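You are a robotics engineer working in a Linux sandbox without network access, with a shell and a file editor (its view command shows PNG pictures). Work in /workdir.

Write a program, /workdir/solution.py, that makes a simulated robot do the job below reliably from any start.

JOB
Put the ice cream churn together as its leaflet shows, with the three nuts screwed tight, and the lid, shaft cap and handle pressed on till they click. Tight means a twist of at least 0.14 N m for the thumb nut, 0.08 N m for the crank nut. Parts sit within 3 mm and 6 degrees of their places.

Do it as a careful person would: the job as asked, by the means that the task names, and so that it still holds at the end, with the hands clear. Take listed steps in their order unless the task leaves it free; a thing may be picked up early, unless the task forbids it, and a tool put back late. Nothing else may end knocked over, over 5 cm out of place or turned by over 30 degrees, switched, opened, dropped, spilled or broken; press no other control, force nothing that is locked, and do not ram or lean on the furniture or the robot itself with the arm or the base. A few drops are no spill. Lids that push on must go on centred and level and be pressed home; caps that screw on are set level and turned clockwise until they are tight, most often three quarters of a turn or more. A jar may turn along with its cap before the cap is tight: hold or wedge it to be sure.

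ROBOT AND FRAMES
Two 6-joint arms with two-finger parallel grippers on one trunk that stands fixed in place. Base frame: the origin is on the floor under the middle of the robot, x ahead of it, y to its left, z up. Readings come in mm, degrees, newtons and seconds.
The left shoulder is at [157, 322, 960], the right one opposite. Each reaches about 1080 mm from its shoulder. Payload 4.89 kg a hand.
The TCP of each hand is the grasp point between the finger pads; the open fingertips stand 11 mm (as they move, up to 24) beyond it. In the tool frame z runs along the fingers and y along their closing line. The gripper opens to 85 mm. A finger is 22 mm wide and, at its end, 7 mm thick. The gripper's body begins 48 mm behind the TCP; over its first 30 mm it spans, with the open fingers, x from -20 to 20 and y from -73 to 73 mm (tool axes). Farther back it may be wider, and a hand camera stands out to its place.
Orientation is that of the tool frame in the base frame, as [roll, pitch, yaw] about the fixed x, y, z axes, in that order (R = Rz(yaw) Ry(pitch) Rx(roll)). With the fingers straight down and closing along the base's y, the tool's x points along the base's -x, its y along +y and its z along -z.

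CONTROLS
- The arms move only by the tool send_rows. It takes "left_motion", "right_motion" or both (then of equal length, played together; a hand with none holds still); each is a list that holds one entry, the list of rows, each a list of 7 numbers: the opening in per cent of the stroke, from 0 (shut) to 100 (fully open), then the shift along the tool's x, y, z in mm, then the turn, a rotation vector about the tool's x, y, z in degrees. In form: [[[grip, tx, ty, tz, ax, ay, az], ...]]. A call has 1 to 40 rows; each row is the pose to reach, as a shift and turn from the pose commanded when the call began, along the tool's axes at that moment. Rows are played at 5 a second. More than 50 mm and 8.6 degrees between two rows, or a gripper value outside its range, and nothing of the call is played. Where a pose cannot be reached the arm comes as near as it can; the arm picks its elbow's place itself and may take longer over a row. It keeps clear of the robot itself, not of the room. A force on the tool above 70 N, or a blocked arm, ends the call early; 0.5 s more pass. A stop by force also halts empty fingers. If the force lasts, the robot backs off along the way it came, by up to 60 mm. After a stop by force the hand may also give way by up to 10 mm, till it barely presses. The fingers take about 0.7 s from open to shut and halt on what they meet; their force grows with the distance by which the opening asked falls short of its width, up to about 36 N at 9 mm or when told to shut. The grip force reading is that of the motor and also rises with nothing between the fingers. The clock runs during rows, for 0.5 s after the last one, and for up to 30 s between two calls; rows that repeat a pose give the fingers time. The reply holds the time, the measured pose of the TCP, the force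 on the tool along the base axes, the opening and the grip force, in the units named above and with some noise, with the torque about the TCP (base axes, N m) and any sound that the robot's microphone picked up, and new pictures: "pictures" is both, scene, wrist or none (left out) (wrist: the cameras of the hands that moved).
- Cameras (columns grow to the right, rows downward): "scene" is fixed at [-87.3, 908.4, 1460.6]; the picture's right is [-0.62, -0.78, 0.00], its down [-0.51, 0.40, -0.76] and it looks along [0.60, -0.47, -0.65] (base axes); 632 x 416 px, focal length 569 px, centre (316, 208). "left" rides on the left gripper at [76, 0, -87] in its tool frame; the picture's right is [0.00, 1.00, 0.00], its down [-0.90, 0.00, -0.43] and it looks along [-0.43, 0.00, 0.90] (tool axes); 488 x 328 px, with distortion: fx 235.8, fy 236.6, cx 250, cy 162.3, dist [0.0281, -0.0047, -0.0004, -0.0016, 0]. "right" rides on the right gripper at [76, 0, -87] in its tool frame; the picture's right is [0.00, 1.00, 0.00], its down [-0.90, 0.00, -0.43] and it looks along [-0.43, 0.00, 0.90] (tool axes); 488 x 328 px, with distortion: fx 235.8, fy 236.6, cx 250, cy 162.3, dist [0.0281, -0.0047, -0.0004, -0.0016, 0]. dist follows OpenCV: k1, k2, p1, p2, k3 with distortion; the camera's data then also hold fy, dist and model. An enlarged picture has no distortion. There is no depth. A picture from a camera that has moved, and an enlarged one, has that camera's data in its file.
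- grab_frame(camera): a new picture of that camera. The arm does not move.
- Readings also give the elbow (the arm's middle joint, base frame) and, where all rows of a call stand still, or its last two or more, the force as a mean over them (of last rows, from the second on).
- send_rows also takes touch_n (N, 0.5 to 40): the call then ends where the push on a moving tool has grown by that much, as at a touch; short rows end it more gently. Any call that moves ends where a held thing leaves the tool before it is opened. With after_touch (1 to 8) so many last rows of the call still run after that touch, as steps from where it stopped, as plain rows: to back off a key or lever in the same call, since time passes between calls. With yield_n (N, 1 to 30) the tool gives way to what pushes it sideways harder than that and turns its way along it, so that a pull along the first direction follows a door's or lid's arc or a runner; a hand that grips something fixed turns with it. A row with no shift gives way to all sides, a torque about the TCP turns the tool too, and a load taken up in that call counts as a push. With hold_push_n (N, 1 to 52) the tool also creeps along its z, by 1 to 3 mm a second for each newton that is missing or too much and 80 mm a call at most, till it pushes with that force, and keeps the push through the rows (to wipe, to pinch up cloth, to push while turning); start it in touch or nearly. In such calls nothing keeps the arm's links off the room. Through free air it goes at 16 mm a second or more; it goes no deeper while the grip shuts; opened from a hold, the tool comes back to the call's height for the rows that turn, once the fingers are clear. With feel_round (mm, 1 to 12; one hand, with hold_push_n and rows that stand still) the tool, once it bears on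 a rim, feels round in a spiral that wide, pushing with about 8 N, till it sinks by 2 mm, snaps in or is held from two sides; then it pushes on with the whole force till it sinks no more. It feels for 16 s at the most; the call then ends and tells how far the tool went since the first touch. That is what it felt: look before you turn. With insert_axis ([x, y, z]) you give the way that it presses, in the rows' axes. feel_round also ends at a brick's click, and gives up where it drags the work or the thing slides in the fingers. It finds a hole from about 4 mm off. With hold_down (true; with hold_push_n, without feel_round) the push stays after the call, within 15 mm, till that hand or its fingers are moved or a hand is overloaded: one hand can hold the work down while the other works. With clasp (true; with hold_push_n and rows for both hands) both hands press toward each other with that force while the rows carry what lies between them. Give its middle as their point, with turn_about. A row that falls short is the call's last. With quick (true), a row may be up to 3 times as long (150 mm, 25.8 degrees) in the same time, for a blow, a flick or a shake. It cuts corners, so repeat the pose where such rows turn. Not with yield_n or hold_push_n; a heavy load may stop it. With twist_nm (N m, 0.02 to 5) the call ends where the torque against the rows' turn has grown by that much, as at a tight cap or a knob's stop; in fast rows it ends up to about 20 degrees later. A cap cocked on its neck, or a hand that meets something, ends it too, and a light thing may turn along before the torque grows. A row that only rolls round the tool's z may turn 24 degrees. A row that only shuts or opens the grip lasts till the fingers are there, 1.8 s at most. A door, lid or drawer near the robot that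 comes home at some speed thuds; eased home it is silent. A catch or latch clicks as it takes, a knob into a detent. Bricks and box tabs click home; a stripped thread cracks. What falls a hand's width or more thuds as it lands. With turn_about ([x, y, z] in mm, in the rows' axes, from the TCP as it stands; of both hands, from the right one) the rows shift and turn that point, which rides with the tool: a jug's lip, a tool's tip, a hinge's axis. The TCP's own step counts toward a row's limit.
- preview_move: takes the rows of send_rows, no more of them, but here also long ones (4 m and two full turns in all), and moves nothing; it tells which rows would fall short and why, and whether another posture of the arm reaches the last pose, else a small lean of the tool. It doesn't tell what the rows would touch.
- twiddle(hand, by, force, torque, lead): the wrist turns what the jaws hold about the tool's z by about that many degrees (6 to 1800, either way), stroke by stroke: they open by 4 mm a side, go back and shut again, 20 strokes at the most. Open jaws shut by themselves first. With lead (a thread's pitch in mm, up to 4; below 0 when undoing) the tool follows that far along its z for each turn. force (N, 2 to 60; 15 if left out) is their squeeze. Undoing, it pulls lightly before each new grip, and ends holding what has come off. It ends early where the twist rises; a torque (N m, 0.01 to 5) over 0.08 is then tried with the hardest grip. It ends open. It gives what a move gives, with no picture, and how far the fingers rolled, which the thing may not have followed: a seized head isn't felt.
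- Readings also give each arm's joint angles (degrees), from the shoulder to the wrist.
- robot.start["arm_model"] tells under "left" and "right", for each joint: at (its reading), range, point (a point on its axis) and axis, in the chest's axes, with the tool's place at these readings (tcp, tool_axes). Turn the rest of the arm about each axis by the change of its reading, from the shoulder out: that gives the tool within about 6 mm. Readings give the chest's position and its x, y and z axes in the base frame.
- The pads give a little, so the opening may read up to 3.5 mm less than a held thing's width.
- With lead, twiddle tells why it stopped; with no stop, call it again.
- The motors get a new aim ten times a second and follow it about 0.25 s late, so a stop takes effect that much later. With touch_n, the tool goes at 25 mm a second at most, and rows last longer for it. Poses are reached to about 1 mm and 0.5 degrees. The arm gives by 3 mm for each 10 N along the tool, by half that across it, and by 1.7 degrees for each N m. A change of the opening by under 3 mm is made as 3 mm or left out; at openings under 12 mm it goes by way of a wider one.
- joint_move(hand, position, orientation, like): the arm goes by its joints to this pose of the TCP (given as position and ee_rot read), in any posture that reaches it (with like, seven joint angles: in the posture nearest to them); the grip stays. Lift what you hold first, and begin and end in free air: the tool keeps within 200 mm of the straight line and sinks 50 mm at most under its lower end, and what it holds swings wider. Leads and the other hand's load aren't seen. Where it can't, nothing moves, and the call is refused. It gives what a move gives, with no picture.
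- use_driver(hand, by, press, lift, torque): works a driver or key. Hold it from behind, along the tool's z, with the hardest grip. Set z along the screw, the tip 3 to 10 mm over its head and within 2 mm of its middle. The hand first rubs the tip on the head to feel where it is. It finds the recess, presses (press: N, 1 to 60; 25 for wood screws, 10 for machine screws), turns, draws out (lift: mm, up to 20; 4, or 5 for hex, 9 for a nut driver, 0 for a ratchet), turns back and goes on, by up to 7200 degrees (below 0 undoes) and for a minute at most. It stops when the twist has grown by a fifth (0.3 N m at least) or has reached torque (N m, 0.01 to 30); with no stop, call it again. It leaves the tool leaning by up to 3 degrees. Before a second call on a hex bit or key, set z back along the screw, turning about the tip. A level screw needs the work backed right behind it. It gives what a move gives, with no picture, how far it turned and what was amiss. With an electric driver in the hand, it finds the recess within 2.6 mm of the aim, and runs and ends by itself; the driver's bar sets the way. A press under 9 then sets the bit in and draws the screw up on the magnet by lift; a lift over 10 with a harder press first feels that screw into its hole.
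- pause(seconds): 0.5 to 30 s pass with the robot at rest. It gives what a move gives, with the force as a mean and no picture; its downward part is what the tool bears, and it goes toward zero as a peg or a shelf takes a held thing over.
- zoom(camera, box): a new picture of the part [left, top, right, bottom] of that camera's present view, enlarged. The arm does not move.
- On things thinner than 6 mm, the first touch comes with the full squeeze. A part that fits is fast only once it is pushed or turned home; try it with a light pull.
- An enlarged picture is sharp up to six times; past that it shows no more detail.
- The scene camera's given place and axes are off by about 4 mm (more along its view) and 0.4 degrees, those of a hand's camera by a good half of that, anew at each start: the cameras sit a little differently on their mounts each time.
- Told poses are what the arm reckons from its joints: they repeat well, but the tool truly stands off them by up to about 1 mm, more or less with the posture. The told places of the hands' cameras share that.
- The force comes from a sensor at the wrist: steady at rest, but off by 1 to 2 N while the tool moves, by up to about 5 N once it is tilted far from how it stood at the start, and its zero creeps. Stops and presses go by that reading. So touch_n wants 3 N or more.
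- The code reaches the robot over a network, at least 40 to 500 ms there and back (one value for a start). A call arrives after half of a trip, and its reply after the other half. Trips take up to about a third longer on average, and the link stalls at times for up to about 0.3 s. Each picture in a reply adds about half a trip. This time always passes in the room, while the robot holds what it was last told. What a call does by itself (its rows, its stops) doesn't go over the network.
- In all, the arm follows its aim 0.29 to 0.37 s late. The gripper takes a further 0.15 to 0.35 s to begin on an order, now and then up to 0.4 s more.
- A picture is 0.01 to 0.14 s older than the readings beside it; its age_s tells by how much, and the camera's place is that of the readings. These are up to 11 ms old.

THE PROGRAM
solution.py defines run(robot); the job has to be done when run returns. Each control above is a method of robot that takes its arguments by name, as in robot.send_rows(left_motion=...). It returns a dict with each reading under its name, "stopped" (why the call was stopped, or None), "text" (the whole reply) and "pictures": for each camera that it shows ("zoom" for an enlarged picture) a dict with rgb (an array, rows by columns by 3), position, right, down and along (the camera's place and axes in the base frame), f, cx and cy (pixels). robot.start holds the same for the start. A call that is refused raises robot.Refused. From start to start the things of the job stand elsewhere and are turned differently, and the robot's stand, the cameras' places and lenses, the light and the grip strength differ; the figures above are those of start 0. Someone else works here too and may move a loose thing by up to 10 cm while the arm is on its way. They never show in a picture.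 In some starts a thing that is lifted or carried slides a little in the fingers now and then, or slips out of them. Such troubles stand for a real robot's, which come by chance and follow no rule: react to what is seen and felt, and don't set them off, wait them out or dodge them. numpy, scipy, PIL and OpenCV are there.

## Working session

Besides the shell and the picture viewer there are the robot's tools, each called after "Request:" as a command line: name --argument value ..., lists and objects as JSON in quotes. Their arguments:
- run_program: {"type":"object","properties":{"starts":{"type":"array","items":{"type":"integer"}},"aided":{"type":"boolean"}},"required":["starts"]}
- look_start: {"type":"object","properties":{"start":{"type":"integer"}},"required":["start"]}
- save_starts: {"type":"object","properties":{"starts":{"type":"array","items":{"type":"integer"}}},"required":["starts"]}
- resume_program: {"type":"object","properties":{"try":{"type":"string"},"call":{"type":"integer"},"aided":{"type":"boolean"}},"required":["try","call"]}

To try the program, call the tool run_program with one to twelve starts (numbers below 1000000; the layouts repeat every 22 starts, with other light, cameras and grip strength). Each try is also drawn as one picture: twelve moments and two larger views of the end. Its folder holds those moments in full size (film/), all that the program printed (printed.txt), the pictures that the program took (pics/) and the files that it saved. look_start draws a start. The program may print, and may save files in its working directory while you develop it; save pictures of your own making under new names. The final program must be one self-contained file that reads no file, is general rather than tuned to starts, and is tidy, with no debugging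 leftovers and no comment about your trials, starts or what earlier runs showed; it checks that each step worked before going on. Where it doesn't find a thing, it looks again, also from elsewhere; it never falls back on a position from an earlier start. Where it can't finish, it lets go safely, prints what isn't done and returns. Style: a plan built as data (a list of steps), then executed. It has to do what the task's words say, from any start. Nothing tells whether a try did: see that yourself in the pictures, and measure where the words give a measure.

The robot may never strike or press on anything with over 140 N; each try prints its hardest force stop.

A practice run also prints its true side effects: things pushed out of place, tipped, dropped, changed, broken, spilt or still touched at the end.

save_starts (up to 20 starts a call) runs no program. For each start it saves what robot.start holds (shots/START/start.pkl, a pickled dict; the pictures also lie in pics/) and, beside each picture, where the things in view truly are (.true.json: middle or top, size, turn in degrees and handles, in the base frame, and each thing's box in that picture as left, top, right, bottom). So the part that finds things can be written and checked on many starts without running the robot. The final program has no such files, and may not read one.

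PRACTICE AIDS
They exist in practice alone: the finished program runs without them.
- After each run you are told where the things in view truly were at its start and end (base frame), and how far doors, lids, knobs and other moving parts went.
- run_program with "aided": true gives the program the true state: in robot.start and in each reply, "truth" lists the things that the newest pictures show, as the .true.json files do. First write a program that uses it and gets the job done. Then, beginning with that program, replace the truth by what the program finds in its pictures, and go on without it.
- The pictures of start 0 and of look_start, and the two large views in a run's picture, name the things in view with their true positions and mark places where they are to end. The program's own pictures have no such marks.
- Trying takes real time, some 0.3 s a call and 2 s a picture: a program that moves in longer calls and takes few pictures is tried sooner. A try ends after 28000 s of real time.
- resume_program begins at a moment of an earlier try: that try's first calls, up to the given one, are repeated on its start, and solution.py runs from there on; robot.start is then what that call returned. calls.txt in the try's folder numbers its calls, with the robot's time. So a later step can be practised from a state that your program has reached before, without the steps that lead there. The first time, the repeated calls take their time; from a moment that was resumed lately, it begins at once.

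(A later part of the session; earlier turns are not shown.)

```bash
cd /workdir; cat > dev/v.sh <<'EOF'
#!/bin/bash
# v.sh run from to [all] : condensed log
awk "/$2/,/$3/" /workdir/runs/$1/moves.txt | grep -v ' pic ' | { [ -n "$4" ] && cat || grep '^>>'; } | sed -e 's/array(//g; s/stopped in row \([0-9]*\) (left hand): the torque.*one/TWIST\1/; s/stopped in row \([0-9]*\) (left hand): /stop\1 /; s/\.0\([], ]\)/\1/g; s/  */ /g; s/^>> //; s/ 0.00 0.00 / /' | cut -c1-${W:-200}
EOF
chmod +x dev/v.sh; dev/v.sh 016_start0 'insert first thumb' 'XXX' | grep -v '^hold'
```

```text
insert first thumb nut 0 8.36 [0.6 0.9 2. ] TRUE[628, 354, 902] y69 t0 z895.0
sweep -165 165
stroke 7.92 [0.9 0.6 4. ] [-0.07 0.03 0.03] None
stroke 6.77 [2.8 1.7 1. ] [ 0.11 -0.16 0.03] None
stroke 5.63 [ 1.5 -1. 1.3] [-0.02 0.05 0.02] None
stroke 4.48 [ 1. -0.6 0.8] [-0.01 0.05 0.04] None
stroke 3.33 [1.2 0. 1.2] [-0.09 0.09 0.03] None
stroke 2.19 [ 0.3 -0.6 0.3] [ 0.04 -0.01 0.01] None
stroke 1.04 [1.3 0.3 1.4] [-0.01 0.08 0.02] None
stroke 0.80 [-0.2 0.1 1.1] [-0.03 0. 0.02] None
stroke 0.76 [ 0.22 -0.12 1.31] [-0.02 0.01 -0.09] TWIST4
===== tighten first thumb nut call 153 real 433 cpu 26
tighten 82.74 [0.4 0.3 0.8] [-0.05 0.04 0.19] -0.01 TRUE[627, 355, 895] y68 t0 z888 TRUE[596, 285, 820] y-114 t0 z740.0
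tighten 81.49 [-0.5 0.1 1.3] [-0.02 -0.03 0.17] -0.01 TRUE[627, 355, 895] y67 t0 z888 TRUE[596, 285, 820] y-114 t0 z740.0
tighten 80.09 [-0.5 0.3 1.6] [-0.02 -0.02 0.2 ] -0.01 TRUE[627, 355, 895] y66 t0 z888 TRUE[596, 285, 820] y-114 t0 z740.0
tighten 78.48 [0.2 0. 0.8] [-0.03 0.04 0.26] -0.01 TRUE[627, 355, 895] y64 t0 z888 TRUE[596, 285, 820] y-114 t0 z740.0
tighten 77.18 [ 0.9 -0.2 1. ] [0.04 0.11 0.25] -0.01 TRUE[627, 355, 895] y63 t0 z888 TRUE[596, 285, 820] y-114 t0 z740.0
tighten 75.78 [0.8 0.3 1. ] [0.01 0.1 0.31] -0.01 TRUE[627, 355, 895] y63 t0 z888 TRUE[596, 285, 820] y-114 t0 z740.0
measure first thumb nut 0.63 [626.08 354.26 889.42] 97.30 0.00 moved [-1.19 0.68 1.81] 0.00 TRUE[627, 355, 895] y62 t0 z888.0
===== second thumb nut call 178 real 513 cpu 27
measure second thumb nut 0.58 [674.36 738.7 740.8 ] moved [-0.57 -0.08 1.41] 0.00 TRUE[675, 739, 747] y8 t0 z740.0
take second thumb nut 20.70 [-0.31 -0.08 0.04] TRUE[675, 739, 747] y8 t0 z740.0
measure second thumb nut 0.71 [629.51 654.03 739.62] -0.00 0.00 moved [-0.04 0.28 -0.3 ] -0.00 TRUE[630, 654, 747] y8 t0 z740.0
take second thumb nut 20.70 [-0.38 -0.32 0.53] TRUE[629, 654, 747] y8 t0 z740.0
measure tub 0.83 [595.45 285.42 740.35] 66.03 0.00 moved [0.03 0.83 0.34] 0.81 TRUE[596, 285, 820] y-114 t0 z740.0
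insert second thumb nut 0 7.44 [0.7 0.1 1.2] TRUE[565, 216, 902] y-30 t0 z895.0
sweep 10 140
stroke 6.99 [-2.7 -0.1 1. ] [-0.2 0.07 0.02] None
stroke 6.53 [0.4 0.5 0.8] [-0.01 0.08 0.04] None
stroke 6.08 [-0.6 1.6 1.2] [-0.06 0.03 0.02] None
stroke 5.63 [-1.2 1.6 1.9] [0.16 0.19 0.02] None
stroke 5.18 [-1.4 -1. 3.2] [-0.03 0.12 0.03] None
stroke 4.73 [-2.4 -0.5 1.4] [0.16 0.23 0.03] None
stroke 4.27 [-1.7 -1.5 1. ] [0. 0.08 0.03] None
stroke 3.82 [-1.9 -1.3 1. ] [0. 0.09 0.01] None
stroke 3.37 [-1.9 2.8 1.1] [-0.04 0.12 0.02] None
stroke 2.92 [-2. 2.4 0.9] [0.01 0.11 0.02] None
stroke 2.47 [-0.1 1.6 0.9] [-0.02 0.08 0.03] None
stroke 2.01 [-2.3 3.3 4.3] [0.06 0.18 0.01] None
stroke 1.56 [-3.2 -0.2 0.2] [-0.01 0.01 0.02] None
stroke 1.11 [-0.3 0.5 0.9] [ 0.02 -0.02 0.02] None
stroke 0.80 [-1.4 0.8 1.1] [0.03 0.05 0.01] None
stroke 0.66 [-2.1 2. 1.6] [0.01 0.03 0.02] None
stroke 0.21 [-2.1 3.3 4.7] [-0.04 0.01 0.02] None
stroke 0.17 [0.54 0.52 0.7 ] [-0.15 0.07 -0.03] TWIST4
===== tighten second thumb nut call 247 real 857 cpu 33
tighten 129.19 [-0.3 0.5 0.1] [-0.07 -0.05 0.16] -0.12 TRUE[564, 211, 895] y-36 t0 z888 TRUE[598, 279, 820] y-117 t0 z740.0
measure second thumb nut 0.21 [564.37 213.9 888.03] 75.80 0.00 moved [-0.19 -2.07 0.08] -0.00 TRUE[564, 211, 895] y-37 t0 z888.0
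===== large gear call 254 real 880 cpu 33
measure large gear 0.80 [490.35 603.37 740.58] 43.89 0.00 moved [-0.5 0.59 0.54] 0.19 TRUE[491, 603, 745] y-76 t0 z740.0
take large gear 48.80 [-0.41 0.47 0.86] TRUE[491, 603, 745] y-76 t0 z740.0
measure tub 0.89 [597.53 279.07 740.2 ] 63.39 0.00 moved [ 2.08 -6.35 -0.15] -2.64 TRUE[598, 279, 820] y-117 t0 z740.0
measure dasher 0.70 [596.58 278.17 756.2 ] 13.41 0.06 moved [0.24 0.13 0.03] 0.27 TRUE[595, 271, 830] y-17 t0 z756.0
insert large gear 0 0.33 [0.6 0.2 1.3] TRUE[597, 278, 893] y-137 t0 z888.0
measure large gear 0.80 [596.49 278.32 888.28] -16.77 0.00 moved [-0.02 0.03 0.07] -0.04 TRUE[597, 278, 893] y-137 t0 z888.0
===== shaft cap call 276 real 942 cpu 38
measure shaft cap 0.81 [375.38 713.83 740.49] -0.00 0.00 moved [-0.88 0.4 0.54] -0.00 TRUE[376, 713, 747] y-59 t0 z740.0
take shaft cap 20.10 [0.05 0.65 0.44] TRUE[376, 713, 747] y-59 t0 z740.0
measure tub 0.91 [597.8 278.99 740.1 ] 63.29 0.00 moved [ 0.27 -0.08 -0.1 ] -0.10 TRUE[598, 279, 820] y-117 t0 z740.0
measure large gear 0.81 [596.37 278.01 888.3 ] -16.78 0.00 moved [-0.42 -0.21 0.19] 0.05 TRUE[597, 278, 893] y-137 t0 z888.0
insert shaft cap 0 1.78 [0.9 0.8 1.6] TRUE[596, 278, 907] y-119 t0 z900.0
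press 12 0.00 [1.4 0.6 9.2] TRUE[597, 278, 906] y-119 t1 z899.0
press 20 0.10 [ 1.9 0.9 15.7] TRUE[597, 278, 906] y-119 t1 z899.0
press 28 1.40 [ 1.7 0.8 23.8] heard: snap TRUE[598, 278, 905] y-119 t1 z898.0
measure shaft cap 0.78 [596.8 278.87 898.57] -59.80 0.00 moved [0.44 0.86 0.27] -0.00 TRUE[597, 278, 905] y-119 t0 z898.0
===== small gear call 302 real 1029 cpu 43
measure small gear 0.73 [521.66 443.63 740.45] 136.59 0.00 moved [-0.26 0.18 0.77] 0.15 TRUE[522, 443, 760] y-133 t0 z740.0
take small gear 14.80 [-0.04 0.48 0.37] TRUE[522, 443, 760] y-133 t0 z740.0
measure tub 0.89 [597.6 278.86 740.47] 63.17 0.00 moved [-0.2 -0.13 0.36] -0.12 TRUE[598, 279, 820] y-117 t0 z740.0
measure bridge 0.78 [596.77 278.95 878.65] -116.98 0.00 moved [-0.82 0.1 0.19] -0.34 TRUE[597, 279, 908] y-117 t0 z878.0
measure large gear 0.81 [596.13 278.26 888.91] -16.30 0.00 moved [-0.04 0.38 0.24] 0.60 TRUE[597, 278, 893] y-136 t0 z888.0
insert small gear 0 4.71 [0.2 0.6 0.1] TRUE[581, 248, 912] y-154 t0 z892.0
measure small gear 0.79 [580.51 247.71 888.57] 115.96 0.00 moved [-0.38 -0.05 0.22] 0.02 TRUE[581, 248, 908] y-154 t0 z888.0
===== crank call 324 real 1098 cpu 47
measure crank 0.82 [431.68 110.9 740.12] -147.57 0.00 moved [-0.72 0.53 1.95] -0.19 TRUE[405, 94, 753] y-148 t0 z740.0
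take crank 28.70 [-0.5 -0.31 -0.29] TRUE[405, 94, 754] y-147 t0 z740.0
measure tub 0.89 [597.46 278.9 740.18] 63.18 0.00 moved [-0.14 0.04 -0.29] 0.01 TRUE[598, 279, 820] y-117 t0 z740.0
measure small gear 0.82 [580.33 247.76 888.07] 115.91 0.00 moved [-0.43 -0.04 0. ] -0.04 TRUE[581, 248, 908] y-154 t0 z888.0
insert crank 0 14.35 [0.4 0.3 2.1] TRUE[582, 279, 941] y86 t0 z928.0
insert crank 1 0.05 [0.1 0.3 1.5] TRUE[582, 279, 927] y90 t0 z914.0
measure crank 0.77 [580.81 248.93 915.56] 88.68 0.00 moved [0.48 1.17 1.49] -1.44 TRUE[582, 280, 926] y89 t5 z908.0
===== crank nut call 348 real 1172 cpu 49
measure crank nut 0.68 [557.75 117.74 739.71] -0.00 0.00 moved [-0.95 -0.22 1.01] -0.00 TRUE[558, 118, 748] y1 t0 z740.0
take crank nut 21.60 [-0.25 0.06 -0.09] TRUE[558, 117, 748] y1 t0 z740.0
measure tub 0.94 [597.77 278.89 740.17] 63.25 0.00 moved [ 0.31 -0.01 -0.01] 0.07 TRUE[598, 279, 820] y-117 t0 z740.0
measure bridge 0.73 [597.05 278.82 878.15] -116.97 0.00 moved [ 0.1 -0.15 -0.21] -0.07 TRUE[597, 279, 908] y-117 t0 z878.0
insert crank nut 0 6.35 [0.5 0.5 1.6] TRUE[581, 247, 943] y16 t0 z935.0
sweep -165 165
stroke 5.92 [-3.4 1.5 3.6] [-0.12 -0.02 -0.01] None
stroke 5.01 [-0.2 -1.6 0.4] [-0.11 -0.01 0.01] None
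stroke 4.09 [ 0.7 -0.9 0.8] [-0.04 0.03 0. ] None
stroke 3.17 [-3.1 -0.4 1.3] [-0.04 0. 0.01] None
stroke 2.26 [-3.5 -0.8 2. ] [-0.13 0.09 0.01] None
stroke 1.34 [-3.4 -0.7 1.1] [-0.13 0.05 0.01] None
stroke 0.80 [ 3. -0.7 0.2] [-0.05 0.02 0.01] None
stroke 0.42 [-1.8 1.7 0.9] [-0.05 0.08 0.01] None
stroke 0.37 [ 0.54 -0.49 0.24] [ 0.08 0.05 -0.1 ] TWIST5
===== tighten crank nut call 387 real 1457 cpu 53
tighten 146.42 [-0.1 -0.5 0.7] [ 0.08 -0.03 0.01] 0.01 TRUE[576, 245, 937] y25 t0 z929 TRUE[596, 274, 820] y-123 t0 z740.0
tighten 145.02 [ 0.5 -0.1 0.8] [0.01 0.07 0.09] 0.01 TRUE[576, 245, 937] y23 t0 z929 TRUE[596, 274, 820] y-123 t0 z740.0
tighten 143.62 [0.4 0.2 0.7] [-0.03 0.06 0.09] 0.01 TRUE[576, 245, 937] y22 t0 z929 TRUE[596, 274, 820] y-123 t0 z740.0
tighten 142.03 [ 0.7 -0.1 0.9] [0.02 0.11 0.12] 0.01 TRUE[576, 245, 937] y21 t0 z929 TRUE[596, 274, 820] y-123 t0 z740.0
tighten 140.53 [0.6 0.6 1.1] [-0.08 0.08 0.12] 0.01 TRUE[576, 245, 937] y20 t0 z929 TRUE[596, 274, 820] y-123 t0 z740.0
tighten 139.23 [1. 0. 0.7] [-0.01 0.13 0.13] 0.01 TRUE[576, 245, 937] y19 t0 z929 TRUE[596, 274, 820] y-123 t0 z740.0
tighten 137.33 [ 0.4 -0.3 0.9] [0.05 0.06 0.02] 0.01 TRUE[576, 245, 937] y18 t0 z929 TRUE[596, 274, 820] y-123 t0 z740.0
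tighten 136.13 [ 0.4 -0.2 0.9] [0.03 0.05 0.12] 0.01 TRUE[576, 245, 937] y17 t0 z929 TRUE[596, 274, 820] y-123 t0 z740.0
tighten 134.63 [0. 0.6 0.5] [-0.08 0.01 0.14] 0.01 TRUE[576, 245, 937] y16 t0 z929 TRUE[596, 274, 820] y-123 t0 z740.0
tighten 133.03 [-0.2 0.5 1. ] [-0.05 -0.03 0.15] 0.01 TRUE[576, 245, 937] y14 t0 z929 TRUE[596, 274, 820] y-123 t0 z740.0
tighten 131.73 [-0.3 0.5 0.7] [-0.07 -0.02 0.14] 0.01 TRUE[576, 245, 937] y13 t0 z929 TRUE[596, 274, 820] y-123 t0 z740.0
tighten 129.83 [0.5 0.3 0.4] [-0.04 0.09 0.15] 0.01 TRUE[576, 245, 937] y11 t0 z929 TRUE[596, 274, 820] y-123 t0 z740.0
tighten 128.53 [0.3 0. 0.5] [-0.02 0.06 0.14] 0.01 TRUE[576, 245, 937] y10 t0 z929 TRUE[596, 274, 820] y-123 t0 z740.0
tighten 127.23 [ 0.4 -0.2 0.6] [0.02 0.04 0.16] 0.01 TRUE[576, 245, 937] y10 t0 z929 TRUE[596, 274, 820] y-123 t0 z740.0
tighten 125.63 [0.3 0. 0.9] [0. 0.02 0.21] 0.01 TRUE[576, 245, 937] y10 t0 z929 TRUE[596, 274, 820] y-123 t0 z740.0
measure crank nut 0.12 [579.17 247.61 928.39] 150.80 0.00 moved [-2.01 -0.03 0.24] -0.00 TRUE[576, 245, 937] y10 t0 z929.0
===== handle call 434 real 1711 cpu 54
measure handle 0.68 [477.72 221.41 750.29] -146.94 81.30 moved [-1.24 -0.3 1.79] -0.66 TRUE[463, 212, 752] y-45 t82 z732.0
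take handle 25.70 [ 0.72 -0.13 0.18] TRUE[463, 212, 752] y-45 t82 z732.0
measure handle 0.76 [419.72 173.66 739.7 ] -106.28 0.00 moved [-0.78 0.33 -0.24] 0.00 TRUE[420, 174, 758] y40 t0 z740.0
take handle 25.20 [-0.52 0.3 0.23] TRUE[420, 173, 759] y40 t0 z740.0
measure tub 0.80 [595.3 274.08 740.19] 57.02 0.00 moved [-2.48 -4.81 0.01] -6.24 TRUE[596, 274, 820] y-123 t0 z740.0
measure crank 0.51 [574.66 244.92 913.89] 78.57 0.00 moved [-0.26 -0.04 -0.18] -5.39 TRUE[582, 276, 926] y78 t3 z911.0
insert handle 0 -0.71 [0.1 0.1 3.9] TRUE[588, 310, 940] y56 t0 z921.0
press 12 0.70 [-0.3 0.7 9.5] TRUE[589, 310, 939] y56 t0 z921.0
press 20 2.10 [-0.2 1.3 14.8] TRUE[589, 310, 939] y57 t1 z920.0
press 28 4.80 [-0.1 1.1 16.2] TRUE[589, 310, 939] y58 t1 z920.0
press 36 11.90 [-0.5 2.2 16.2] TRUE[589, 310, 939] y59 t1 z920.0
press 44 17.50 [-0.5 2. 23.6] TRUE[589, 310, 939] y59 t1 z920.0
press 52 17.80 [-4. 3.3 43.9] TRUE[589, 310, 939] y59 t1 z920.0
```

```bash
cd /workdir; dev/v.sh 016_start3 'bridge call' 'insert bridge 1' all; echo; dev/v.sh 016_start4 'bridge call' XXX all; echo;  dev/v.sh 016_start6 'insert first thumb' XXX | cut -c1-130; for s in 3 4 6; do echo; grep -E 'calibrate|hold |insert' runs/016_start$s/moves.txt | grep -v 'insert bridge [1-9]' | sed 's/array(//g; s/  */ /g' | cut -c1-170; done
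```

```text
===== bridge call 95 real 246 cpu 22
# 96 t 173.9 l 6 {'quick': True} p [ 621.4 -128.3 822.5] r 1 e [ 0.1 -0.2 0.4] [0.1 0.3 0.3] F [-0.2 -0.2 -0.3] M [ 0.03 -0.03 0.01] w 52 52.1 
# 98 t 175.8 l 2 {'quick': True} p [567.2 -92. 821.9] r 1 e [ 0.1 0.3 -0.2] [-0.2 -0.3 -0.1] F [-0.2 -0.4 -0.2] M [ 0.07 -0.04 0. ] w 52 52.1 
measure bridge 0.65 [571.23 -91.16 740.71] -33.17 0.00 moved [ 4.17 1.1 -1.52] 0.29 TRUE[572, -91, 770] y147 t0 z740.0
# 100 t 180.1 l 12 {'touch_n': 5} p [571.3 -91.3 765.3] r 1 e [ 0.1 -0.1 -0.2] [ 0.1 0.4 -0. ] F [ 0. -0.8 -0.4] M [0.13 0. 0.01] w 52 52.1 
# 101 t 181.9 l 2 p [571.4 -91.1 765.3] r 1 e [ 0.2 0.1 -0.2] [ 0.2 0.3 -0. ] F [ 0.1 -0.4 0.1] M [ 0. -0.04 0. ] w 0 33.8 
take bridge 33.80 [-0.02 -0.15 -0.24] TRUE[572, -92, 770] y147 t0 z740.0
# 102 t 183.5 l 3 p [570.8 -90.8 790. ] r 1 e [-0.4 0.4 -0.5] [ 0.2 0.3 -0. ] F [ 0.1 -0.1 -2.3] M [ 0.01 0. -0.02] w 0 33.8 
hold bridge (0.68, [-0.11, -0.01, 0.51]), [-0. , 0.12, -0.02])) (0.73, [-0.79, -0.05, 1.61]), [0. , 0.79, 0.02]))
# 104 t 188.1 l 14 {'quick': True} p [650.1 -15.4 953.7] r -108 e [ 0.5 -0.7 -0.2] [0.3 0. 0.3] F [ 0.2 -0.4 -1.8] M [0.04 0.02 0. ] w 0 33.8 
# 106 t 190.2 l 3 {'quick': True} p [695.1 32.3 953.1] r -114 e [-0.2 0.7 -0.2] [-0.2 0.3 -0.1] F [-0.1 -1. -2. ] M [ 0.13 -0.04 0.01] w 0 33.8 
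measure tub 0.89 [694.71 31.17 739.99] 40.38 0.00 moved [ 0.19 0.3 -0.12] -5.03 TRUE[695, 30, 820] y-135 t0 z740.0
hold bridge (0.74, [-0.07, -0.01, -0.16]), [ 0. , -0.21, 0.04])) (0.72, [-0.18, 0.04, -1.02]), [ 0.01, -0.98, -0.01]))
# 109 t 193.3 l 2 p [695.5 31.4 941.4] r -119 e [-0. -0.4 -0.6] [ 0. -0.3 -0.1] F [ 0.2 -0.6 -1.8] M [0.09 0.02 0.01] w 0 33.8 
# 110 t 194.5 l 1 p [695.7 30.8 935.3] r -119 e [ 0.2 -1. 0.3] [ 0.2 0.2 -0.1] F [ 0. -0.4 -1.7] M [ 0.05 -0.03 0.02] w 0 33.8 
# 111 t 196.9 l 7 {'touch_n': 4.0} p [695.3 32.2 926.2] r -119 e [-0.2 0.4 1.2] [-0.1 -0.3 0. ] F [-0.4 -0.7 1.2] M [ 0.21 -0.1 0.04] w 0 33.8 
# 112 t 198.4 l 10 {'touch_n': 4.0} p [695.5 32.2 925.1] r -119 e [-0. 0.4 0.1] [-0.1 -0.3 -0.1] F [ 0.4 -0.4 0.6] M [0.04 0.02 0.02] w 0 33.8 stop3 touch
insert bridge 0 21.07 [ 0.4 -0.4 0.6] TRUE[694, 31, 930] y40 t0 z900.0
# 113 t 199.8 l 2 p [696.6 32.6 926.7] r -119 e [-0.1 0.8 0.1] [-0.1 -0.3 -0.1] F [ 0. -0.4 -1.7] M [0.05 0. 0.01] w 0 33.8 
# 114 t 201.3 l 10 {'touch_n': 4.0} p [696.8 32.7 925.2] r -119 e [0.1 0.9 0. ] [-0.1 -0.3 -0.1] F [ 0. -0.2 0.3] M [0.02 0. 0.02] w 0 33.8 stop3 touch
insert bridge 1 21.17 [ 0. -0.2 0.3] TRUE[695, 31, 930] y40 t0 z900.0

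===== bridge call 107 real 271 cpu 24
# 108 t 189.7 l 8 {'quick': True} p [668. 210.2 819.3] r 45 e [-0.7 0.4 -0.5] [-0.3 0. 0.1] F [-0.4 0.5 -0.3] M [-0.04 -0.05 0. ] w 52 52.4 
# 110 t 191.5 l 2 {'quick': True} p [617.6 168.9 819.5] r 50 e [-0.1 -0.6 -0.3] [ 0.2 -0.1 0.1] F [-0.4 0.5 -0.3] M [-0.02 -0.06 0.02] w 52 52.4 
measure bridge 0.95 [618.49 170.12 740.02] -141.89 0.00 moved [0.78 0.62 1.7 ] -0.17 TRUE[619, 170, 770] y-142 t0 z740.0
# 112 t 195.5 l 12 {'touch_n': 5} p [618.4 170. 766.6] r 49 e [-0.1 -0.1 0.1] [ 0.1 -0. -0.2] F [-0.2 0.2 0.1] M [ 0.01 -0.01 0.01] w 52 52.4 
# 113 t 197.4 l 2 p [618.5 170.4 766.9] r 49 e [0. 0.3 0.4] [-0.1 0. -0.2] F [-0.4 0.1 -0.1] M [-0.17 0.12 -0.04] w 0 34 
take bridge 34.00 [ 0.14 -0.17 0.37] TRUE[619, 171, 770] y-142 t0 z740.0
# 114 t 198.9 l 3 p [618.3 170.3 791.2] r 49 e [-0.2 0.2 -0.3] [-0.1 0.1 -0.2] F [ 0.3 0. -1.2] M [0.02 0.06 0. ] w 0 0 stop3 the held thing left the tool; the commanded pose is now the measured one
# 115 t 200.2 l 0 wait p [618.4 170.3 791.2] r 49 e [-0.1 0.2 -0.3] [-0.1 0.1 -0.2] F [ 0.2 0.1 -1. ] M [0.03 0.02 0. ] w 0 0 

insert first thumb nut 0 8.12 [-0.3 -0.3 0.2] TRUE[593, 577, 902] y78 t0 z895.0
sweep -165 165
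stroke 7.50 [-1.2 0.7 3.3] [-0.03 -0.07 0.04] None
stroke 6.35 [-1.9 0.4 0.1] [ 0.02 -0.17 0.02] None
stroke 5.21 [-3.1 -0.6 0.1] [0.08 0.03 0.03] None
stroke 4.06 [ 0.2 2.9 -0.4] [ 0.23 -0.13 0.03] None
stroke 2.92 [-2.1 0.2 -0.1] [ 0.14 -0.12 0.04] None
stroke 1.77 [0.4 3.4 0.6] [ 0.08 -0.12 0.02] None
stroke 0.80 [1.4 1.4 0.3] [ 0.04 -0.07 0.03] None
stroke 0.62 [-2.7 2.7 -0.3] [ 0.06 -0.14 0.03] None
stroke 0.30 [-0.6 -0.59 0.08] [ 0.05 -0.05 -0.03] TWIST18
===== tighten first thumb nut call 151 real 427 cpu 30
tighten 69.62 [-0.9 -0.8 0. ] [ 0.13 -0.13 0.16] 0.06 TRUE[594, 579, 895] y78 t0 z888 TRUE[599, 503, 820] y94 t0 z740.0
tighten 68.32 [-1.2 0.3 0.3] [ 0.02 -0.16 0.19] 0.06 TRUE[594, 579, 895] y77 t0 z888 TRUE[599, 503, 820] y94 t0 z740.0
tighten 67.02 [-1.2 -0.2 0. ] [ 0.09 -0.21 0.2 ] 0.06 TRUE[594, 579, 895] y76 t0 z888 TRUE[599, 503, 820] y94 t0 z740.0
tighten 65.22 [-0.9 -0.2 0.2] [ 0.04 -0.15 0.24] 0.06 TRUE[594, 579, 895] y75 t0 z888 TRUE[599, 503, 820] y94 t0 z740.0
tighten 64.04 [-0.4 -0.1 -0.1] [ 0.06 -0.08 0.24] 0.06 TRUE[594, 579, 895] y74 t0 z888 TRUE[599, 503, 820] y94 t0 z740.0
tighten 62.64 [-0.6 -0.6 0. ] [ 0.04 -0.13 0.29] 0.06 TRUE[594, 579, 895] y73 t0 z888 TRUE[599, 503, 820] y94 t0 z740.0
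tighten 60.94 [-1.3 -0.1 0.5] [-0.01 -0.19 0.34] 0.06 TRUE[594, 579, 895] y72 t0 z888 TRUE[599, 503, 820] y94 t0 z740.0
tighten 59.63 [-1.3 -0.2 0.9] [ 0.05 -0.09 0.36] 0.06 TRUE[594, 579, 895] y71 t0 z888 TRUE[599, 503, 820] y94 t0 z740.0
tighten 57.91 [-0.1 -0.6 -0.2] [ 0.06 -0.08 0.32] 0.06 TRUE[594, 579, 895] y71 t0 z888 TRUE[599, 503, 820] y94 t0 z740.0
tighten 56.61 [-1. 0. 0.2] [ 0.06 -0.09 0.27] 0.06 TRUE[594, 579, 895] y70 t0 z888 TRUE[599, 503, 820] y94 t0 z740.0
tighten 54.81 [ 0. -0.5 0.3] [ 0.14 -0.02 0.29] 0.06 TRUE[594, 579, 895] y70 t0 z888 TRUE[599, 503, 820] y94 t0 z740.0
tighten 53.51 [-0.7 -0.3 0.2] [ 0.1 -0.09 0.22] 0.06 TRUE[594, 579, 895] y70 t0 z888 TRUE[599, 503, 820] y94 t0 z740.0
tighten 51.81 [-0.3 -0.5 0.2] [0.15 0. 0.22] 0.06 TRUE[594, 579, 895] y70 t0 z888 TRUE[599, 503, 820] y94 t0 z740.0
tighten 50.42 [-0.5 -0.4 0.3] [ 0.09 -0.09 0.28] 0.06 TRUE[594, 579, 895] y69 t0 z888 TRUE[599, 503, 820] y94 t0 z740.0
tighten 49.12 [-0.9 -0.3 0.5] [ 0.13 -0.08 0.21] 0.06 TRUE[594, 579, 895] y69 t0 z888 TRUE[599, 503, 820] y94 t0 z740.0
tighten 47.35 [-0.4 -0.3 0.6] [ 0.12 -0.04 0.24] 0.06 TRUE[594, 579, 895] y69 t0 z888 TRUE[599, 503, 820] y94 t0 z740.0
tighten 46.07 [-0.6 -0.9 0.3] [ 0.08 -0.1 0.22] 0.06 TRUE[594, 579, 895] y69 t0 z888 TRUE[599, 503, 820] y94 t0 z740.0
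tighten 44.29 [-1.5 -0.2 0.1] [ 0. -0.2 0.22] 0.06 TRUE[594, 579, 895] y69 t0 z888 TRUE[599, 503, 820] y94 t0 z740.0
tighten 42.98 [-1.3 0.2 0.5] [-0.01 -0.14 0.22] 0.06 TRUE[594, 579, 895] y69 t0 z888 TRUE[599, 503, 820] y94 t0 z740.0
tighten 41.18 [-1.1 -0.3 0.3] [ 0.02 -0.23 0.19] 0.06 TRUE[594, 579, 895] y69 t0 z888 TRUE[599, 503, 820] y94 t0 z740.0
tighten 39.89 [-1.2 -0.3 0.2] [ 0.05 -0.19 0.16] 0.06 TRUE[594, 579, 895] y69 t0 z888 TRUE[599, 503, 820] y94 t0 z740.0
tighten 38.39 [-0.7 -0.8 0.2] [ 0.1 -0.09 0.17] 0.06 TRUE[594, 579, 895] y68 t0 z888 TRUE[599, 503, 820] y94 t0 z740.0
tighten 36.79 [-0.9 -0.4 -0.1] [ 0.07 -0.13 0.16] 0.06 TRUE[594, 579, 895] y68 t0 z888 TRUE[599, 503, 820] y94 t0 z740.0
tighten 35.40 [-0.9 -0.3 0.3] [ 0.11 -0.11 0.08] 0.06 TRUE[594, 579, 895] y68 t0 z888 TRUE[599, 503, 820] y94 t0 z740.0
tighten 33.80 [-1. -0.1 0. ] [ 0.01 -0.12 0.11] 0.06 TRUE[594, 579, 895] y68 t0 z888 TRUE[599, 503, 820] y94 t0 z740.0

>> calibrate 5 [ 1.32 -0.96 1.82] [0.24 0.15 0.01] [694.59 31.02 740.01] 45.40 0.11 0.85
>> hold canister (0.77, [-0.3 , 0.01, -0.11]), [0.01, 0.22, 0. ])) (0.81, [-0.61, 0.06, -0.14]), [-0.01, 0.06, 0. ]))
>> hold canister (0.8, [ 0.03, 0.08, -0.11]), [-0.02, -0.03, 0. ])) (0.81, [ 0. , 0.08, -0.18]), [-0.02, -0.06, 0. ]))
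>> insert canister 0 0.37 [ 0.6 -0.9 0.6] TRUE[695.0, 30.0, 806.0] y89.0 t0 z752.0
>> hold dasher (0.7, [-0.25, 0.15, -0.19]), [-0.14, 0.16, 0.25])) (0.7, [-0.6 , 0.15, 0.07]), [-0.1 , -0. , 0.25]))
>> hold dasher (0.8, [-0.06, 0.02, -0.07]), [-0.02, -0.15, 0.2 ])) (0.8, [-0.23, 0.03, -0.37]), [-0.03, -0.4 , 0.22]))
>> insert dasher 0 0.38 [ 0. -0.6 0.5] TRUE[696.0, 23.0, 831.0] y15.0 t0 z756.0
>> hold lid (0.86, [-0.73, 0.06, -0.31]), [-0.13, 0.15, 0. ])) (0.87, [-0.85, 0.05, -0.17]), [-0.11, 0.02, -0. ]))
>> hold lid (0.86, [ 0.1 , -0.01, 0.03]), [0. , 0.09, 0. ])) (0.85, [ 0.17, 0.01, -0.05]), [-0.01, 0.18, 0. ]))
>> insert lid 0 1.76 [ 0.1 -0.3 0.8] TRUE[694.0, 30.0, 866.0] y-60.0 t0 z854.0
>> hold bridge (0.68, [-0.11, -0.01, 0.51]), [-0. , 0.12, -0.02])) (0.73, [-0.79, -0.05, 1.61]), [0. , 0.79, 0.02]))
>> hold bridge (0.74, [-0.07, -0.01, -0.16]), [ 0. , -0.21, 0.04])) (0.72, [-0.18, 0.04, -1.02]), [ 0.01, -0.98, -0.01]))
>> insert bridge 0 21.07 [ 0.4 -0.4 0.6] TRUE[694.0, 31.0, 930.0] y40.0 t0 z900.0

>> calibrate 5 [ 1.56 1.06 -3.49] [ 0.14 -0.16 0. ] [648.26 5.22 739.98] 137.91 0.08 0.88
>> hold canister (0.81, [-0.13, -0.04, -0.4 ]), [ 0.06, 0.33, -0. ])) (0.8, [-0.54, -0. , -0.32]), [ 0.04, 0.11, -0. ]))
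>> hold canister (0.83, [-0.17, -0.08, 0.11]), [-0.06, -0.01, 0. ])) (0.86, [-0.74, -0.11, 0.4 ]), [-0.04, -0.28, 0. ]))
>> hold canister (0.84, [-0.33, -0.07, -0.29]), [ 0. , 0.1, -0. ])) (0.85, [-0.62, -0.05, -0.41]), [-0.01, -0.08, 0. ]))
>> hold canister (0.9, [-0.06, 0.04, -0.04]), [-0.03, -0.04, 0. ])) (0.9, [-0.18, 0.05, -0.05]), [-0.04, -0.1 , 0. ]))
>> insert canister 0 0.76 [ 0.2 -0.2 0. ] TRUE[649.0, 5.0, 806.0] y-150.0 t0 z752.0
>> hold dasher (0.7, [-0.52, -0.09, -0.41]), [0.02, 0.38, 0.08])) (0.71, [-1.01, -0.17, -0.29]), [0.04, 0.16, 0.33]))
>> hold dasher (0.75, [-0.08, -0.13, -0.23]), [ 0.05, -0.11, 0.07])) (0.75, [-0.12, -0.14, -1.07]), [ 0.06, -0.43, -0.03]))
>> insert dasher 0 -0.05 [ 0. -0.1 0.7] TRUE[655.0, 6.0, 830.0] y90.0 t0 z756.0
>> hold lid (0.75, [-0.65, -0.05, -0.59]), [-0. , 0.11, -0. ])) (0.76, [-0.74, -0.05, -0.52]), [-0. , 0.03, 0. ]))
>> hold lid (0.89, [ 0.1 , 0.06, -0.11]), [-0.08, -0.01, 0. ])) (0.89, [ 0.13, 0.06, -0.16]), [-0.08, 0.02, 0. ]))
>> insert lid 0 1.44 [0.2 0.2 0.3] TRUE[648.0, 6.0, 866.0] y34.0 t0 z854.0

>> calibrate 5 [-0.39 0.3 -3.32] [0.13 0.17 0.26] [599.01 502.38 740.03] 94.36 0.14 0.85
>> hold canister (0.82, [-0.05, 0.17, -0.32]), [-0.04, -0.11, -0. ])) (0.83, [-0.08, 0.17, -0.46]), [-0.05, -0.16, -0. ]))
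>> hold canister (0.84, [ 0.1 , -0.06, -0.26]), [-0.02, -0.02, 0. ])) (0.83, [ 0.27, -0.03, -0.51]), [-0.04, 0.01, 0. ]))
>> insert canister 0 0.44 [-0.9 0.1 0.6] TRUE[599.0, 502.0, 806.0] y-79.0 t0 z752.0
>> hold dasher (0.78, [ 0.23, -0.1 , -0.06]), [ 0.09, -0.1 , 0.1 ])) (0.78, [ 0.52, -0.12, -0.7 ]), [ 0.09, -0.17, 0.28]))
>> hold dasher (0.72, [ 0.09, -0.17, -0.16]), [ 0.02, -0.01, -0.22])) (0.72, [ 0.47, -0.18, -1.26]), [ 0.03, -0.16, -0.09]))
>> insert dasher 0 1.65 [-0.7 -0.3 1.3] TRUE[595.0, 497.0, 831.0] y-30.0 t0 z756.0
>> hold lid (0.72, [ 0.53, 0.06, -0.06]), [ 0.03, -0.12, 0. ])) (0.73, [ 0.67, 0.06, -0.21]), [ 0.04, -0.04, -0. ]))
>> hold lid (0.86, [ 0.25, 0.07, -0.26]), [-0.1 , 0.11, 0. ])) (0.86, [ 0.34, 0.07, -0.37]), [-0.1 , 0.18, 0. ]))
>> insert lid 0 1.69 [ 0. -0.6 1.8] TRUE[599.0, 503.0, 866.0] y-18.0 t0 z854.0
>> hold bridge (0.81, [0.07, 0.11, 0.25]), [-0.05, -0.2 , 0.03])) (0.86, [ 0.86, 0.09, -0.41]), [-0.05, -0.05, 0.03]))
>> hold bridge (0.83, [-0.03, -0.07, -0.22]), [-0.02, -0.15, 0.09])) (0.88, [ 0.76, -0.05, -1.02]), [-0.06, -0. , 0.14]))
>> insert bridge 0 0.64 [-0.7 0. 0.5] TRUE[599.0, 501.0, 908.0] y-85.0 t0 z878.0
>> hold first thumb nut (0.61, [0.24, 0.01, 0.11]), [0.06, 0.27, 0. ])) (0.64, [ 0.61, 0.06, -0.34]), [-0.02, 1.09, -0. ]))
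>> hold first thumb nut (0.67, [ 0.12, 0.06, -0.2 ]), [-0.04, 0.27, -0. ])) (0.69, [ 0.38, 0.08, -0.54]), [-0.03, 0.58, 0. ]))
>> insert first thumb nut 0 8.12 [-0.3 -0.3 0.2] TRUE[593.0, 577.0, 902.0] y78.0 t0 z895.0
```

```bash
cd /workdir; ls; ls dev; wc -l dev/*.py solution.py
```

```text
dev
pics
runs
shots
solution.py
start0
tmp
arm.py
base0.py
build.py
bundle.py
dbg.py
e1.py
e2.py
ed.py
find.py
fitdims.py
job.py
mont.py
ortho.py
parts.py
shapes.py
t_table.py
tools.py
v.sh
vis.py
   232 dev/arm.py
    84 dev/base0.py
     9 dev/build.py
    21 dev/bundle.py
    56 dev/dbg.py
    13 dev/e1.py
    47 dev/e2.py
    11 dev/ed.py
   172 dev/find.py
    15 dev/fitdims.py
   777 dev/job.py
    20 dev/mont.py
    23 dev/ortho.py
   108 dev/parts.py
    28 dev/shapes.py
     9 dev/t_table.py
    35 dev/tools.py
   446 dev/vis.py
  1791 solution.py
  3897 total
```

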